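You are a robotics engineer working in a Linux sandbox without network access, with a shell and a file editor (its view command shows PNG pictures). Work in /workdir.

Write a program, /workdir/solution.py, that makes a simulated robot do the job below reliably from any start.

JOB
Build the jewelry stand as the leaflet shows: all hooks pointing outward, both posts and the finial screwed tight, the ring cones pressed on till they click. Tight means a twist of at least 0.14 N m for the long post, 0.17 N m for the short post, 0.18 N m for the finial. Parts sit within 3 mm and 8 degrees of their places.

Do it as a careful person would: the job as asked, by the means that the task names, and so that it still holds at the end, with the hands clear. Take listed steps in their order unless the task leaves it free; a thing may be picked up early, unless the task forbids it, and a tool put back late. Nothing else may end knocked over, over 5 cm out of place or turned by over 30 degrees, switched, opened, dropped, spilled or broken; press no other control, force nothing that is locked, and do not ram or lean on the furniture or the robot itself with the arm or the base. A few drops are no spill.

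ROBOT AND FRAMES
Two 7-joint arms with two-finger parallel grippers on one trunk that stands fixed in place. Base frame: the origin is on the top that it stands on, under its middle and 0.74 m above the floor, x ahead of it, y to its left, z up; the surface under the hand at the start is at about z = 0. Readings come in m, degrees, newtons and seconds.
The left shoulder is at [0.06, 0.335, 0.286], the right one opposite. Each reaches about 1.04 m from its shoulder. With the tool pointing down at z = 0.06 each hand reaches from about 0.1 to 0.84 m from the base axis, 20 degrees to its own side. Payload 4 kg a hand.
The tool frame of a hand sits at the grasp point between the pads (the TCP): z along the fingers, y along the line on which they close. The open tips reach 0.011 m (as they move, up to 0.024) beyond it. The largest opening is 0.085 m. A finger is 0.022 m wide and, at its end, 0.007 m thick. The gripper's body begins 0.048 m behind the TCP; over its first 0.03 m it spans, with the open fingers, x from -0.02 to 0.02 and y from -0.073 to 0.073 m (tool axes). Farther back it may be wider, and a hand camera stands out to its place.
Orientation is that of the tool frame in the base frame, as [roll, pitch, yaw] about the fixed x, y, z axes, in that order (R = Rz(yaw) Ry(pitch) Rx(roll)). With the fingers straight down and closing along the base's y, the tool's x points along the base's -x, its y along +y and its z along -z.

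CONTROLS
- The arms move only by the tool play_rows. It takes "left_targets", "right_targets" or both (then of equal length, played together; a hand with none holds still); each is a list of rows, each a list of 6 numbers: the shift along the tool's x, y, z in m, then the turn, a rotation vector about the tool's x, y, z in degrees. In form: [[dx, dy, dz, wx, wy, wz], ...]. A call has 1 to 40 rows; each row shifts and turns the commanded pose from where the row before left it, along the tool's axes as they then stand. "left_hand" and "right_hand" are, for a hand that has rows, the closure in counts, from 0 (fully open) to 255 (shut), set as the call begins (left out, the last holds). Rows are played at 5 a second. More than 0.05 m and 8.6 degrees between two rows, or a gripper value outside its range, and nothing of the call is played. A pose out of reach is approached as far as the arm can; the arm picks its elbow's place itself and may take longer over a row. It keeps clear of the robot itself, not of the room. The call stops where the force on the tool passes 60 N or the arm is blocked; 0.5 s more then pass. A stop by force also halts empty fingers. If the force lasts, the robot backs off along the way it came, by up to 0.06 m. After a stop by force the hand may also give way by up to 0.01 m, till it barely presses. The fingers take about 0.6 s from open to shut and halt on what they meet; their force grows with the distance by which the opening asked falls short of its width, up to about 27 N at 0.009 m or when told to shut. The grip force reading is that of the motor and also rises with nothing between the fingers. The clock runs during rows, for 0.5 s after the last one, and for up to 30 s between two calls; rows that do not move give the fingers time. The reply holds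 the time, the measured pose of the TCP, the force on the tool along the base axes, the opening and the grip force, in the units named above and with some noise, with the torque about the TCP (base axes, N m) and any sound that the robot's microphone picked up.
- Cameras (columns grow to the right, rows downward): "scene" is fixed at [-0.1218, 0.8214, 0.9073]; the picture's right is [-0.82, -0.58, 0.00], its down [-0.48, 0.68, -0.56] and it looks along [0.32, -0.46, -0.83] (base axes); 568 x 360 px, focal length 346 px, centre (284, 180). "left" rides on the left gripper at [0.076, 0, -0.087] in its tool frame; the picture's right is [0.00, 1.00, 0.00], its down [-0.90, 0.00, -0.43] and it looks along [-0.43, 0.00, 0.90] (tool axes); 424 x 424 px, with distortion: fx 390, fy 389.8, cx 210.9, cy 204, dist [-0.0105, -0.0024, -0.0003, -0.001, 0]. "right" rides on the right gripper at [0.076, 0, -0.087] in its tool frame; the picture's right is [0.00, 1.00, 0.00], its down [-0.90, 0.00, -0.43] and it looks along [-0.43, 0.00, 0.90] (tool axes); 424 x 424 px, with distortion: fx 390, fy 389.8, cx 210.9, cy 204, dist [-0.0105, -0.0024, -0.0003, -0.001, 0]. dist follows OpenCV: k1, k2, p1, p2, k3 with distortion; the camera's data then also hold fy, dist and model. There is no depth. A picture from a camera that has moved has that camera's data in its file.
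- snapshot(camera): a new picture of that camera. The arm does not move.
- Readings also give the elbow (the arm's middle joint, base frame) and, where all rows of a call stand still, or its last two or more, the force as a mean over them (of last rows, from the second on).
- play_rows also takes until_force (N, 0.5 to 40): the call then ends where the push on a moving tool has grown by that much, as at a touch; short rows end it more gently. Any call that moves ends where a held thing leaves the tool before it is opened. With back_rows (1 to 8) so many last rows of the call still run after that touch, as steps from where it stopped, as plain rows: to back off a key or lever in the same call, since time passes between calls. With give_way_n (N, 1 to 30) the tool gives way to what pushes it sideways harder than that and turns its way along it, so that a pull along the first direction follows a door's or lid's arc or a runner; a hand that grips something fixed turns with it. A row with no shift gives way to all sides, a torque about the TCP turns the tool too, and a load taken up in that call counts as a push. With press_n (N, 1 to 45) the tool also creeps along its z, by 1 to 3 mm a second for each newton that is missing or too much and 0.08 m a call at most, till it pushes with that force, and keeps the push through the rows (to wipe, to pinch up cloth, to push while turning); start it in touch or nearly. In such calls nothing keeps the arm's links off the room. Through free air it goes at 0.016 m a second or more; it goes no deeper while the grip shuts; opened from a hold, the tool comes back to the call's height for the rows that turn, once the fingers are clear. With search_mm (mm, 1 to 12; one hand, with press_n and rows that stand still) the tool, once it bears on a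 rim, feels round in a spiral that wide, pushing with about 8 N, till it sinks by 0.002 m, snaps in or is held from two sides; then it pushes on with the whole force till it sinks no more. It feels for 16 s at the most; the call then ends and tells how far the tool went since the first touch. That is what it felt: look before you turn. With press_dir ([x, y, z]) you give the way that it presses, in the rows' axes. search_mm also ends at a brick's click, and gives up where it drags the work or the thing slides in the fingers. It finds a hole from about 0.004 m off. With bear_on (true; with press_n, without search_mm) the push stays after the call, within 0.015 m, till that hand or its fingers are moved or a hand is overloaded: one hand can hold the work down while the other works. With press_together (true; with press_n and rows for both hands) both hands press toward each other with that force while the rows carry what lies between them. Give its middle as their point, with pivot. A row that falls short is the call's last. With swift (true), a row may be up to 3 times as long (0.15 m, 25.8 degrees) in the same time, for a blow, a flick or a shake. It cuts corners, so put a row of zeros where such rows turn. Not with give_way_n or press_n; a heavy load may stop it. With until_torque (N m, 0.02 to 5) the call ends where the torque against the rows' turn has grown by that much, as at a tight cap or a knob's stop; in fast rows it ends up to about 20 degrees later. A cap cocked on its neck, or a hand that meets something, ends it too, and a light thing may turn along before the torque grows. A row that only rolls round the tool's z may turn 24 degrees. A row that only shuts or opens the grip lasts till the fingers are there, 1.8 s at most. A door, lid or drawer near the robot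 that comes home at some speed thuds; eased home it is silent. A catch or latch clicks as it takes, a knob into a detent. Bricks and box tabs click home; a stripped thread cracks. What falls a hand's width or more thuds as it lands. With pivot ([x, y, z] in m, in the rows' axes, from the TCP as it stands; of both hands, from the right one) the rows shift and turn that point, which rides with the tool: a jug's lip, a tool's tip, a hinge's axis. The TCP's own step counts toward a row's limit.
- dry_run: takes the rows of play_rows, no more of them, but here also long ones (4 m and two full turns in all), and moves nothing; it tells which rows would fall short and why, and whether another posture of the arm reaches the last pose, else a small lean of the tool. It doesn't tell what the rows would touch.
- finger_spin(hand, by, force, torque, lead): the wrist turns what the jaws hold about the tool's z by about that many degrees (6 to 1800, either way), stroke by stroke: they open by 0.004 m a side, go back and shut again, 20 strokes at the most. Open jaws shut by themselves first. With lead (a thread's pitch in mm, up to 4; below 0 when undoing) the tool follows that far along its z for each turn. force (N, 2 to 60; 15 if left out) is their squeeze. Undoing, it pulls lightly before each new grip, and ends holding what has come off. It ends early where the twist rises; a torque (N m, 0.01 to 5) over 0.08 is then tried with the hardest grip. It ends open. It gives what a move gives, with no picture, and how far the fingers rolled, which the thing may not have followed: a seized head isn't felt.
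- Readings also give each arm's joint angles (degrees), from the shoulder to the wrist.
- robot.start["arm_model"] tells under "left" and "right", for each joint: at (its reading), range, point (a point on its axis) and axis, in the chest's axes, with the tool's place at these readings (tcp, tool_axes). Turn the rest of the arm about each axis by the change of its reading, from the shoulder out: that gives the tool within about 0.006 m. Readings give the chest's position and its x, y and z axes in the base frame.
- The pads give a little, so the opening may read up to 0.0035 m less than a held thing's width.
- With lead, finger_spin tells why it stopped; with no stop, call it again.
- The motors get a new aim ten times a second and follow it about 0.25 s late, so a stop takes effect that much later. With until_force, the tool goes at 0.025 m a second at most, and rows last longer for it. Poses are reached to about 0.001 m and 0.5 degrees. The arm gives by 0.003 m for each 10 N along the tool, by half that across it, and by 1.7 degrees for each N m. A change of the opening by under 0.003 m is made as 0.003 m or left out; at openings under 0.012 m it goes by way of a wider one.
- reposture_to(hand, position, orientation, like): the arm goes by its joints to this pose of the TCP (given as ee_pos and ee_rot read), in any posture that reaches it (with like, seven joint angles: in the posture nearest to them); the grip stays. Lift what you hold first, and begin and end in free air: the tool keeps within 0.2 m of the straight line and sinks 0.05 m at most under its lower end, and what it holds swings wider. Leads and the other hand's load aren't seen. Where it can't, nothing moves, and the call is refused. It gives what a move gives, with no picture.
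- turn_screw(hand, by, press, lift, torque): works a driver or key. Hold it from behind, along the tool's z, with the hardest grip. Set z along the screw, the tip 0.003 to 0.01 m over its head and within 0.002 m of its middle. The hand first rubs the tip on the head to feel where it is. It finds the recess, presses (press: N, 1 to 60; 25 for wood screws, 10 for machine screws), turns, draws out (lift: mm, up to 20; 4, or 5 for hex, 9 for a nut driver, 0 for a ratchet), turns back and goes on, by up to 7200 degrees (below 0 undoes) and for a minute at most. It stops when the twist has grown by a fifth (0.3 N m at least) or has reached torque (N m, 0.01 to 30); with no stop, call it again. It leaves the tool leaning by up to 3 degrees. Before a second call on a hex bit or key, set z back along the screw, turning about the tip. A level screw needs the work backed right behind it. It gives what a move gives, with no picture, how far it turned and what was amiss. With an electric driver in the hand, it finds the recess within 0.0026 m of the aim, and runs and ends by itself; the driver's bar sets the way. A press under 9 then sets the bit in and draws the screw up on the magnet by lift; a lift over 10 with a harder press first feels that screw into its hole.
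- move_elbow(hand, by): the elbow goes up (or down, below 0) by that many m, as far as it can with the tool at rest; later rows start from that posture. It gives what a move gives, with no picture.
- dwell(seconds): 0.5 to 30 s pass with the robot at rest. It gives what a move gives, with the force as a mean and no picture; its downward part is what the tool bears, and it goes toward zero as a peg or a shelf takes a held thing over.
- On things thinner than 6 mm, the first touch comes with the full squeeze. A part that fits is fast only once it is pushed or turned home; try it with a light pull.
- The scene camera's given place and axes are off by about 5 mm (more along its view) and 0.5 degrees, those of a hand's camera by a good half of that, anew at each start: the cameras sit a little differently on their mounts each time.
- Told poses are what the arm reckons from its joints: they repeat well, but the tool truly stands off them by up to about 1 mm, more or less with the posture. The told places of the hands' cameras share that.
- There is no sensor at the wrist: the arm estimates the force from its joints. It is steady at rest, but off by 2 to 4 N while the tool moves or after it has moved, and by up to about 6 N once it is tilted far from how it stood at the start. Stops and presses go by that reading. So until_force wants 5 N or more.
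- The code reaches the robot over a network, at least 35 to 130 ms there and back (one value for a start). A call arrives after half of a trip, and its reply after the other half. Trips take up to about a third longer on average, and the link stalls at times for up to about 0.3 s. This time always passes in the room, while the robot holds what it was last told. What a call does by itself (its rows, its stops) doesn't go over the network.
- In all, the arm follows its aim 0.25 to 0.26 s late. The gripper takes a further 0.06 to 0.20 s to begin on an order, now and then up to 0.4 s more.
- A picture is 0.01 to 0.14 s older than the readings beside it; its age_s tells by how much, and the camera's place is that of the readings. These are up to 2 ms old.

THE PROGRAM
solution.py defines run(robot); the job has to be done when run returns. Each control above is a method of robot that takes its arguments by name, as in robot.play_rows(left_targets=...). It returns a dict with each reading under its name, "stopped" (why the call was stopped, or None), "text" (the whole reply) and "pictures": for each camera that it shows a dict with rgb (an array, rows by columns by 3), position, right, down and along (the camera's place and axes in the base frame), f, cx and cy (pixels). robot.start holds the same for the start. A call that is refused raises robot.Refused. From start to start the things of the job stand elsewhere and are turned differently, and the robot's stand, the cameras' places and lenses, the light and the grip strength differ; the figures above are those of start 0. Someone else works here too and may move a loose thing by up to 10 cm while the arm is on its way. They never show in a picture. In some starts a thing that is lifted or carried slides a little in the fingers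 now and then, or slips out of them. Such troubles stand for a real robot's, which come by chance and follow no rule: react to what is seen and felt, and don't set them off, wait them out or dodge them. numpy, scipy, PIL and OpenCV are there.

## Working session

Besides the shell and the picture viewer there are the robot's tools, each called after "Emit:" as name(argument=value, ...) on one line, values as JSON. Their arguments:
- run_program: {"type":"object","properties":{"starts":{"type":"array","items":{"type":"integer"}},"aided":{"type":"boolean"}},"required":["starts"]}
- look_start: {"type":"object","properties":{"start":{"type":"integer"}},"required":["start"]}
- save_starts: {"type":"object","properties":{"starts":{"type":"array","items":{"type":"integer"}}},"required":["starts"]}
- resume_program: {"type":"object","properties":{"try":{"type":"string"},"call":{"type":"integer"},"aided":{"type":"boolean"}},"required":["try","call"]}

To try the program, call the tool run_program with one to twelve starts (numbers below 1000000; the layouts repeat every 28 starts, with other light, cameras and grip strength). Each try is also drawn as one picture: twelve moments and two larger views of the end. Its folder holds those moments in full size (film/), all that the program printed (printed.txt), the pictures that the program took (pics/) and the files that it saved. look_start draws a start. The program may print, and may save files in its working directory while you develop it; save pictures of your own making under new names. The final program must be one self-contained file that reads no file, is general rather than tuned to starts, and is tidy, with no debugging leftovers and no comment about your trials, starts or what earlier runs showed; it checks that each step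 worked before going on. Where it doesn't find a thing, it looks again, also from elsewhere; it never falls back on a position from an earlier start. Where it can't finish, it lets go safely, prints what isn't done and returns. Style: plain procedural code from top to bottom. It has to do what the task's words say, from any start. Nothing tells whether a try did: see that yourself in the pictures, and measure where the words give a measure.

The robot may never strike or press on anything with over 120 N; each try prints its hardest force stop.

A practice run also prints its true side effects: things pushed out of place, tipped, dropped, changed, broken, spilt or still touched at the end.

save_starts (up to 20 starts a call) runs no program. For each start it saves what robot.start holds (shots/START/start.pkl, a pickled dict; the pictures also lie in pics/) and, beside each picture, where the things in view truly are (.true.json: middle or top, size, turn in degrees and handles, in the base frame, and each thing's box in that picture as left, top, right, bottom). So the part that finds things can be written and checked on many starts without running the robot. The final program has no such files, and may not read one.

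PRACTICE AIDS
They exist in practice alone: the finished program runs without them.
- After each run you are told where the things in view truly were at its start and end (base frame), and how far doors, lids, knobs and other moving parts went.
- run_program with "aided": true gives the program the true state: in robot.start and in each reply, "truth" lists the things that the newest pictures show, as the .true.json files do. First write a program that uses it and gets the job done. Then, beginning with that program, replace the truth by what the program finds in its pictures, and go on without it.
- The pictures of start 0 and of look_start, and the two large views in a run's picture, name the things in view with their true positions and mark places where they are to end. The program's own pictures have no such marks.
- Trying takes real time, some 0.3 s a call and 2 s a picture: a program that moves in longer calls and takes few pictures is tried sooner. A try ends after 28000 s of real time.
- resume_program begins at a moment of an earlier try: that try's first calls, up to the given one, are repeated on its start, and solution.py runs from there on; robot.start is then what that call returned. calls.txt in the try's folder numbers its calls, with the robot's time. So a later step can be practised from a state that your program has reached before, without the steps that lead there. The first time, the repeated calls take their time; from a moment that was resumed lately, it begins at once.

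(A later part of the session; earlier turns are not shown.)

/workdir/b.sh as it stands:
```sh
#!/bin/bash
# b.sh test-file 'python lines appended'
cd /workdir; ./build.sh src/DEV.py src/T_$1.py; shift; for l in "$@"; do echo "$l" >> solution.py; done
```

```bash
cd /workdir && ./b.sh a && wc -l src/*.py solution.py && cat src/T_a.py src/DEV.py && ls runs | tail -5
```

```text
1761 solution.py
    52 src/DEV.py
    62 src/DEVOLD_motion.py
    30 src/T_a.py
    20 src/T_b.py
    17 src/T_survey.py
    93 src/a_base.py
   122 src/b_shapes.py
   174 src/c_pictures.py
   131 src/d_room.py
   187 src/e_motion.py
   160 src/f_finding.py
   148 src/g_survey.py
   202 src/h_grasps.py
   171 src/i_handling.py
   291 src/j_building.py
  1761 solution.py
  3621 total
RESUME = None
KINDS = STEPS
MOST = {}
def run(robot):
    t0, left = time.time(), []
    try:
        if RESUME:
            restore(robot, RESUME)
        else:
            survey(begin(robot))
            note("FOUND", {k: n for k in SHAPE for n in [sum(t["kind"] == k for t in state["things"])] if n != COUNT[k]})
        for kind in KINDS:
            troubles = 0
            while len(fitted(kind)) < MOST.get(kind, COUNT[kind]) and troubles < 6 + COUNT[kind]:
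                checkpoint(kind)
                try: advance(kind)
                except Trouble as e:
                    troubles += 1
                    log("TROUBLE", e)
            if len(fitted(kind)) < MOST.get(kind, COUNT[kind]):
                left.append(kind)
                if state["held"] or COUNT[kind] == 1 and kind not in ("mirror", "dish"): break
        else:
            note("HUBS", [misalignment(h) for h in fitted("six-way hub", "four-way hub")])
            look_at(state["slab"]["pose"][:3, 3] + [0, 0, 0.1], 0.33)
    except Exception:
        log(traceback.format_exc())
        left.append("CRASH")
    checkpoint("end")
    print(left, round(state["reading"]["time"]), round(time.time() - t0))


# ======== development only
import pickle, time, traceback
LOG = open("log.txt", "w")
def log(*a):
    with np.printoptions(precision=4, suppress=True, linewidth=200):
        print("%7.1f" % state["reading"]["time"], *a, file=LOG, flush=True)
_call, _look = call, look
NCALL = [0]
def call(control, **arguments):
    NCALL[0] += 1
    try:
        r = _call(control, **arguments)
    except Blocked as e:
        NCALL[0] -= 1
        log("  REFUSED", control, np.round(arguments.get("position", 0), 3), np.round(arguments.get("like", 0)), "from", np.round(state["reading"].get(str(arguments.get("hand")) + "_joint angles", 0)), e)
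        raise
    except Trouble as e:
        log("  #%d DROP" % NCALL[0], control, [l for l in state["reading"]["text"].split("\n") if "stopped" in l or "heard" in l or "width" in l or "ee_pos" in l])
        raise
    h = arguments.get("hand") or ("left" if "left_targets" in arguments else "right")
    o = {k: v for k, v in arguments.items() if not k.endswith("targets") and k not in ("position", "orientation", "like", "hand")}
    extra = [l for l in r["text"].split("\n") if l and not l.startswith(("time", "left_", "right_", "chest")) and "joints allow" not in l]
    extra = [l.replace("the commanded pose now lies on the row's line, as far along as the tool got", "").replace("the force on the tool changed by as much as was asked", "FORCE") for l in extra]
    o = {k.replace("until_", "u").replace("left_", "").replace("right_", ""): v for k, v in o.items() if k != "press_dir"}
    dq = np.abs(np.array(r[h + "_joint angles"]) - arguments["like"]).max().round() if "like" in arguments else ""
    log("  #%d" % NCALL[0], control[:6], h[0], o or "", r[h + "_ee_pos"], "F", r[h + "_ft_force"], "w", r[h + "_gripper_width"], dq, extra or "")
    return r
NPIC = [0]
def look(hand):
    NCALL[0] += 1
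    r = state["robot"].snapshot(camera=hand)
    p = r["pictures"][hand]
    NPIC[0] += 1
    state["truth"] = r.get("truth")
    log("  #%d" % NCALL[0], "picture", NPIC[0], hand)
    pickle.dump({"hand": hand, "picture": p, "width": opening(hand), "truth": r.get("truth"),
                 "state": {k: state[k] for k in ("table tint", "mount", "mount error", "things", "held")}}, open("v%03d.pkl" % NPIC[0], "wb"))
    view, held = make_view(hand, p, opening(hand)), state["held"]
    if held:
        held["pose"] = view["tool"] @ held["grip"]
    return view | {"n": NPIC[0]}
def note(*a):
    log(*[round(float(x), 4) if isinstance(x, (float, np.floating)) else np.array(x) if isinstance(x, tuple) else x for x in a])
def checkpoint(name, **extra):
    log("CHECKPOINT", name, NCALL[0])
    pickle.dump(({k: v for k, v in state.items() if k != "robot"}, extra, NCALL[0], NPIC[0]), open("c%04d.pkl" % NCALL[0], "wb"))
def restore(robot, path):
    s, extra, NCALL[0], NPIC[0] = pickle.load(open(path, "rb"))
    state.update({"failed": [], "hints": [], "heard": "", "last": None, "stand lost": False, "sweeps": 0, "rest": {hand: np.array([np.sign(SHOULDER[hand][1]) * 60, 0, 0, 70, 0, 100, 0]) for hand in HANDS}} | s, robot=robot)
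    return extra
016_start4
017_start0
018_start0
019_start0
020_start0
```

Emit:
run_program(starts=[0,2,4,3])

```text
start 0: the program ran to its end; ended at 1967 s after 740 calls; force stops 0; side effects: none; picture: runs/021_start0/film.png
truly, at the start (base frame, m): marble slab middle [0.29, 0.25, 0.016], turned -90.0 degrees; earring dish middle [0.132, 0.675, 0.013], turned -169.0 degrees; two-sided mirror middle [0.369, 0.499, 0.041], turned -87.0 degrees; six-way hub middle [0.46, 0.276, 0.013], turned -48.0 degrees; long hook middle [0.39, -0.033, 0.007], turned -126.0 degrees; long hook middle [0.508, 0.093, 0.007], turned 133.0 degrees; long hook middle [0.411, -0.163, 0.007], turned 1.0 degrees; four-way hub middle [0.47, 0.625, 0.013], turned 163.0 degrees; short hook middle [0.338, 0.62, 0.007], turned 101.0 degrees; short hook middle [0.231, 0.755, 0.007], turned 95.0 degrees; short hook middle [0.244, 0.452, 0.007], turned -80.0 degrees; short hook middle [0.591, 0.5, 0.007], turned -21.0 degrees; ring cone middle [0.243, 0.037, 0.008], turned -134.0 degrees; ring cone middle [0.163, 0.281, 0.008], turned 9.0 degrees; ring cone middle [0.115, -0.003, 0.008], turned -116.0 degrees; long post middle [0.472, 0.167, 0.054], turned -111.0 degrees
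truly, at the end (base frame, m): marble slab middle [0.285, 0.252, 0.016], turned -90.0 degrees; earring dish middle [0.257, 0.36, 0.031], turned 142.0 degrees; two-sided mirror middle [0.331, 0.352, 0.059], turned -89.0 degrees; six-way hub middle [0.286, 0.252, 0.101], turned 29.0 degrees; long hook middle [0.284, 0.186, 0.108], turned -92.0 degrees; long hook middle [0.342, 0.217, 0.108], turned -31.0 degrees; long hook middle [0.229, 0.286, 0.108], turned 149.0 degrees; long hook middle [0.09, -0.205, 0.015], turned -33.0 degrees; long hook middle [0.229, 0.22, 0.108], turned -151.0 degrees; long hook middle [0.344, 0.284, 0.106], turned 29.0 degrees; four-way hub middle [0.285, 0.252, 0.167], turned 87.0 degrees; short hook middle [0.341, 0.248, 0.174], turned -6.0 degrees; short hook middle [0.23, 0.255, 0.174], turned 177.0 degrees; short hook middle [0.282, 0.196, 0.174], turned -93.0 degrees; short hook middle [0.449, 0.189, 0.007], turned -157.0 degrees; ring cone middle [0.326, 0.162, 0.047], turned -29.0 degrees
['long hook', 'short hook'] 1967 1832

start 2: the program ran to its end; ended at 1054 s after 456 calls; force stops 0; side effects: none; picture: runs/021_start2/film.png
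truly, at the start (base frame, m): marble slab middle [0.285, -0.148, 0.016], turned -90.0 degrees; earring dish middle [0.146, 0.033, 0.013], turned -146.0 degrees; two-sided mirror middle [0.318, 0.07, 0.041], turned -101.0 degrees; six-way hub middle [0.495, -0.368, 0.013], turned -84.0 degrees; long hook middle [0.125, -0.125, 0.007], turned 32.0 degrees; long hook middle [0.442, -0.141, 0.007], turned 123.0 degrees; long hook middle [0.136, -0.2, 0.007], turned -9.0 degrees; long hook middle [0.172, -0.574, 0.007], turned -71.0 degrees; long hook middle [0.512, -0.48, 0.007], turned -128.0 degrees; long hook middle [0.161, -0.376, 0.007], turned -158.0 degrees; four-way hub middle [0.5, 0.173, 0.013], turned 76.0 degrees; short hook middle [0.351, 0.216, 0.007], turned 142.0 degrees; ring cone middle [0.406, -0.273, 0.008], turned 98.0 degrees; ring cone middle [0.149, -0.344, 0.008], turned -69.0 degrees; ring cone middle [0.247, -0.554, 0.008], turned -38.0 degrees; long post middle [0.482, -0.217, 0.054], turned -85.0 degrees
truly, at the end (base frame, m): marble slab middle [0.284, -0.148, 0.016], turned -90.0 degrees; earring dish middle [0.256, -0.039, 0.031], turned -179.0 degrees; two-sided mirror middle [0.33, -0.048, 0.059], turned -90.0 degrees; six-way hub middle [0.284, -0.148, 0.101], turned -43.0 degrees; long hook middle [0.221, -0.168, 0.108], turned -161.0 degrees; long hook middle [0.27, -0.212, 0.108], turned -102.0 degrees; long hook middle [0.332, -0.193, 0.108], turned -43.0 degrees; long hook middle [0.499, 0.317, 0.005], turned -179.0 degrees; four-way hub middle [0.5, 0.173, 0.013], turned 76.0 degrees; short hook middle [0.155, 0.308, 0.007], turned 79.0 degrees; ring cone middle [0.244, -0.238, 0.047], turned 99.0 degrees; ring cone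 middle [0.284, -0.273, 0.047], turned 0.0 degrees; ring cone middle [0.324, -0.238, 0.047], turned 78.0 degrees; long post middle [0.284, -0.148, 0.072], turned -73.0 degrees; finial middle [0.258, -0.361, 0.014], turned -174.0 degrees; short hook holder middle [0.275, 0.22, 0.01], turned -90.0 degrees
['long hook', 'short post'] 1054 847

start 4: the program ran to its end; ended at 1793 s after 632 calls; force stops 0; side effects: none; picture: runs/021_start4/film.png
truly, at the start (base frame, m): marble slab middle [0.29, 0.25, 0.016], turned -90.0 degrees; earring dish middle [0.129, 0.426, 0.013], turned -31.0 degrees; two-sided mirror middle [0.378, 0.497, 0.041], turned -56.0 degrees; six-way hub middle [0.187, -0.007, 0.013], turned -119.0 degrees; long hook middle [0.408, 0.041, 0.007], turned -22.0 degrees; long hook middle [0.405, -0.098, 0.007], turned -122.0 degrees; long hook middle [0.55, -0.05, 0.007], turned 61.0 degrees; long hook middle [0.266, -0.07, 0.005], turned 98.0 degrees; four-way hub middle [0.446, 0.385, 0.013], turned 94.0 degrees; short hook middle [0.359, 0.613, 0.007], turned -98.0 degrees; short hook middle [0.484, 0.525, 0.007], turned -15.0 degrees; short hook middle [0.129, 0.651, 0.007], turned 52.0 degrees; short hook middle [0.16, 0.33, 0.007], turned -85.0 degrees; ring cone middle [0.468, 0.179, 0.008], turned 158.0 degrees; ring cone middle [0.428, -0.184, 0.008], turned -40.0 degrees; ring cone middle [0.154, 0.139, 0.008], turned -129.0 degrees
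truly, at the end (base frame, m): marble slab middle [0.29, 0.25, 0.016], turned -90.0 degrees; earring dish middle [0.262, 0.358, 0.031], turned -5.0 degrees; two-sided mirror middle [0.336, 0.351, 0.059], turned 90.0 degrees; six-way hub middle [0.29, 0.25, 0.101], turned -92.0 degrees; long hook middle [0.231, 0.218, 0.106], turned -152.0 degrees; long hook middle [0.345, 0.215, 0.108], turned -32.0 degrees; long hook middle [0.288, 0.184, 0.108], turned -92.0 degrees; long hook middle [0.348, 0.281, 0.108], turned 28.0 degrees; long hook middle [0.292, 0.316, 0.108], turned 88.0 degrees; long hook middle [0.234, 0.284, 0.108], turned 149.0 degrees; four-way hub middle [0.29, 0.25, 0.167], turned -6.0 degrees; short hook middle [0.284, 0.194, 0.174], turned -96.0 degrees; short hook middle [0.234, 0.256, 0.174], turned 173.0 degrees; short hook middle [0.345, 0.243, 0.174], turned -9.0 degrees; short hook middle [0.16, 0.33, 0.007], turned -85.0 degrees; ring cone middle [0.33, 0.16, 0.047], turned -133.0 degrees
['short hook'] 1792 1706

start 3: the program ran to its end; ended at 667 s after 283 calls; force stops 0; side effects: jt long5 is still touched; picture: runs/021_start3/film.png
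truly, at the start (base frame, m): marble slab middle [0.356, 0.068, 0.016], turned 4.0 degrees; earring dish middle [0.281, 0.195, 0.013], turned -92.0 degrees; two-sided mirror middle [0.362, 0.272, 0.041], turned -105.0 degrees; six-way hub middle [0.462, -0.167, 0.013], turned -87.0 degrees; long hook middle [0.494, -0.311, 0.007], turned 73.0 degrees; long hook middle [0.234, -0.397, 0.007], turned -74.0 degrees; long hook middle [0.553, -0.224, 0.007], turned 1.0 degrees; long hook middle [0.353, -0.316, 0.007], turned 2.0 degrees; long hook middle [0.108, -0.073, 0.007], turned 103.0 degrees; long hook middle [0.361, -0.238, 0.009], turned -49.0 degrees; four-way hub middle [0.543, 0.358, 0.013], turned -173.0 degrees; short hook middle [0.401, 0.527, 0.007], turned 156.0 degrees; short hook middle [0.143, 0.03, 0.007], turned -130.0 degrees; short hook middle [0.39, 0.421, 0.007], turned -161.0 degrees; ring cone middle [0.176, -0.301, 0.008], turned -121.0 degrees; ring cone middle [0.452, -0.064, 0.008], turned -75.0 degrees
truly, at the end (base frame, m): marble slab middle [0.356, 0.068, 0.016], turned 4.0 degrees; earring dish middle [0.25, 0.033, 0.031], turned -93.0 degrees; two-sided mirror middle [0.254, 0.108, 0.059], turned -176.0 degrees; six-way hub middle [0.357, 0.068, 0.101], turned -4.0 degrees; long hook middle [0.494, -0.311, 0.007], turned 73.0 degrees; long hook middle [0.234, -0.397, 0.007], turned -74.0 degrees; long hook middle [0.553, -0.224, 0.007], turned 1.0 degrees; long hook middle [0.353, -0.316, 0.007], turned 2.0 degrees; long hook middle [0.108, -0.073, 0.007], turned 103.0 degrees; long hook middle [0.423, 0.063, 0.168], turned -5.0 degrees; four-way hub middle [0.543, 0.358, 0.013], turned -173.0 degrees; short hook middle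 [0.401, 0.527, 0.007], turned 156.0 degrees; short hook middle [0.143, 0.03, 0.007], turned -130.0 degrees; short hook middle [0.39, 0.421, 0.007], turned -161.0 degrees; ring cone middle [0.443, 0.113, 0.047], turned 55.0 degrees; ring cone middle [0.481, 0.076, 0.047], turned 21.0 degrees
['long hook'] 667 549
```

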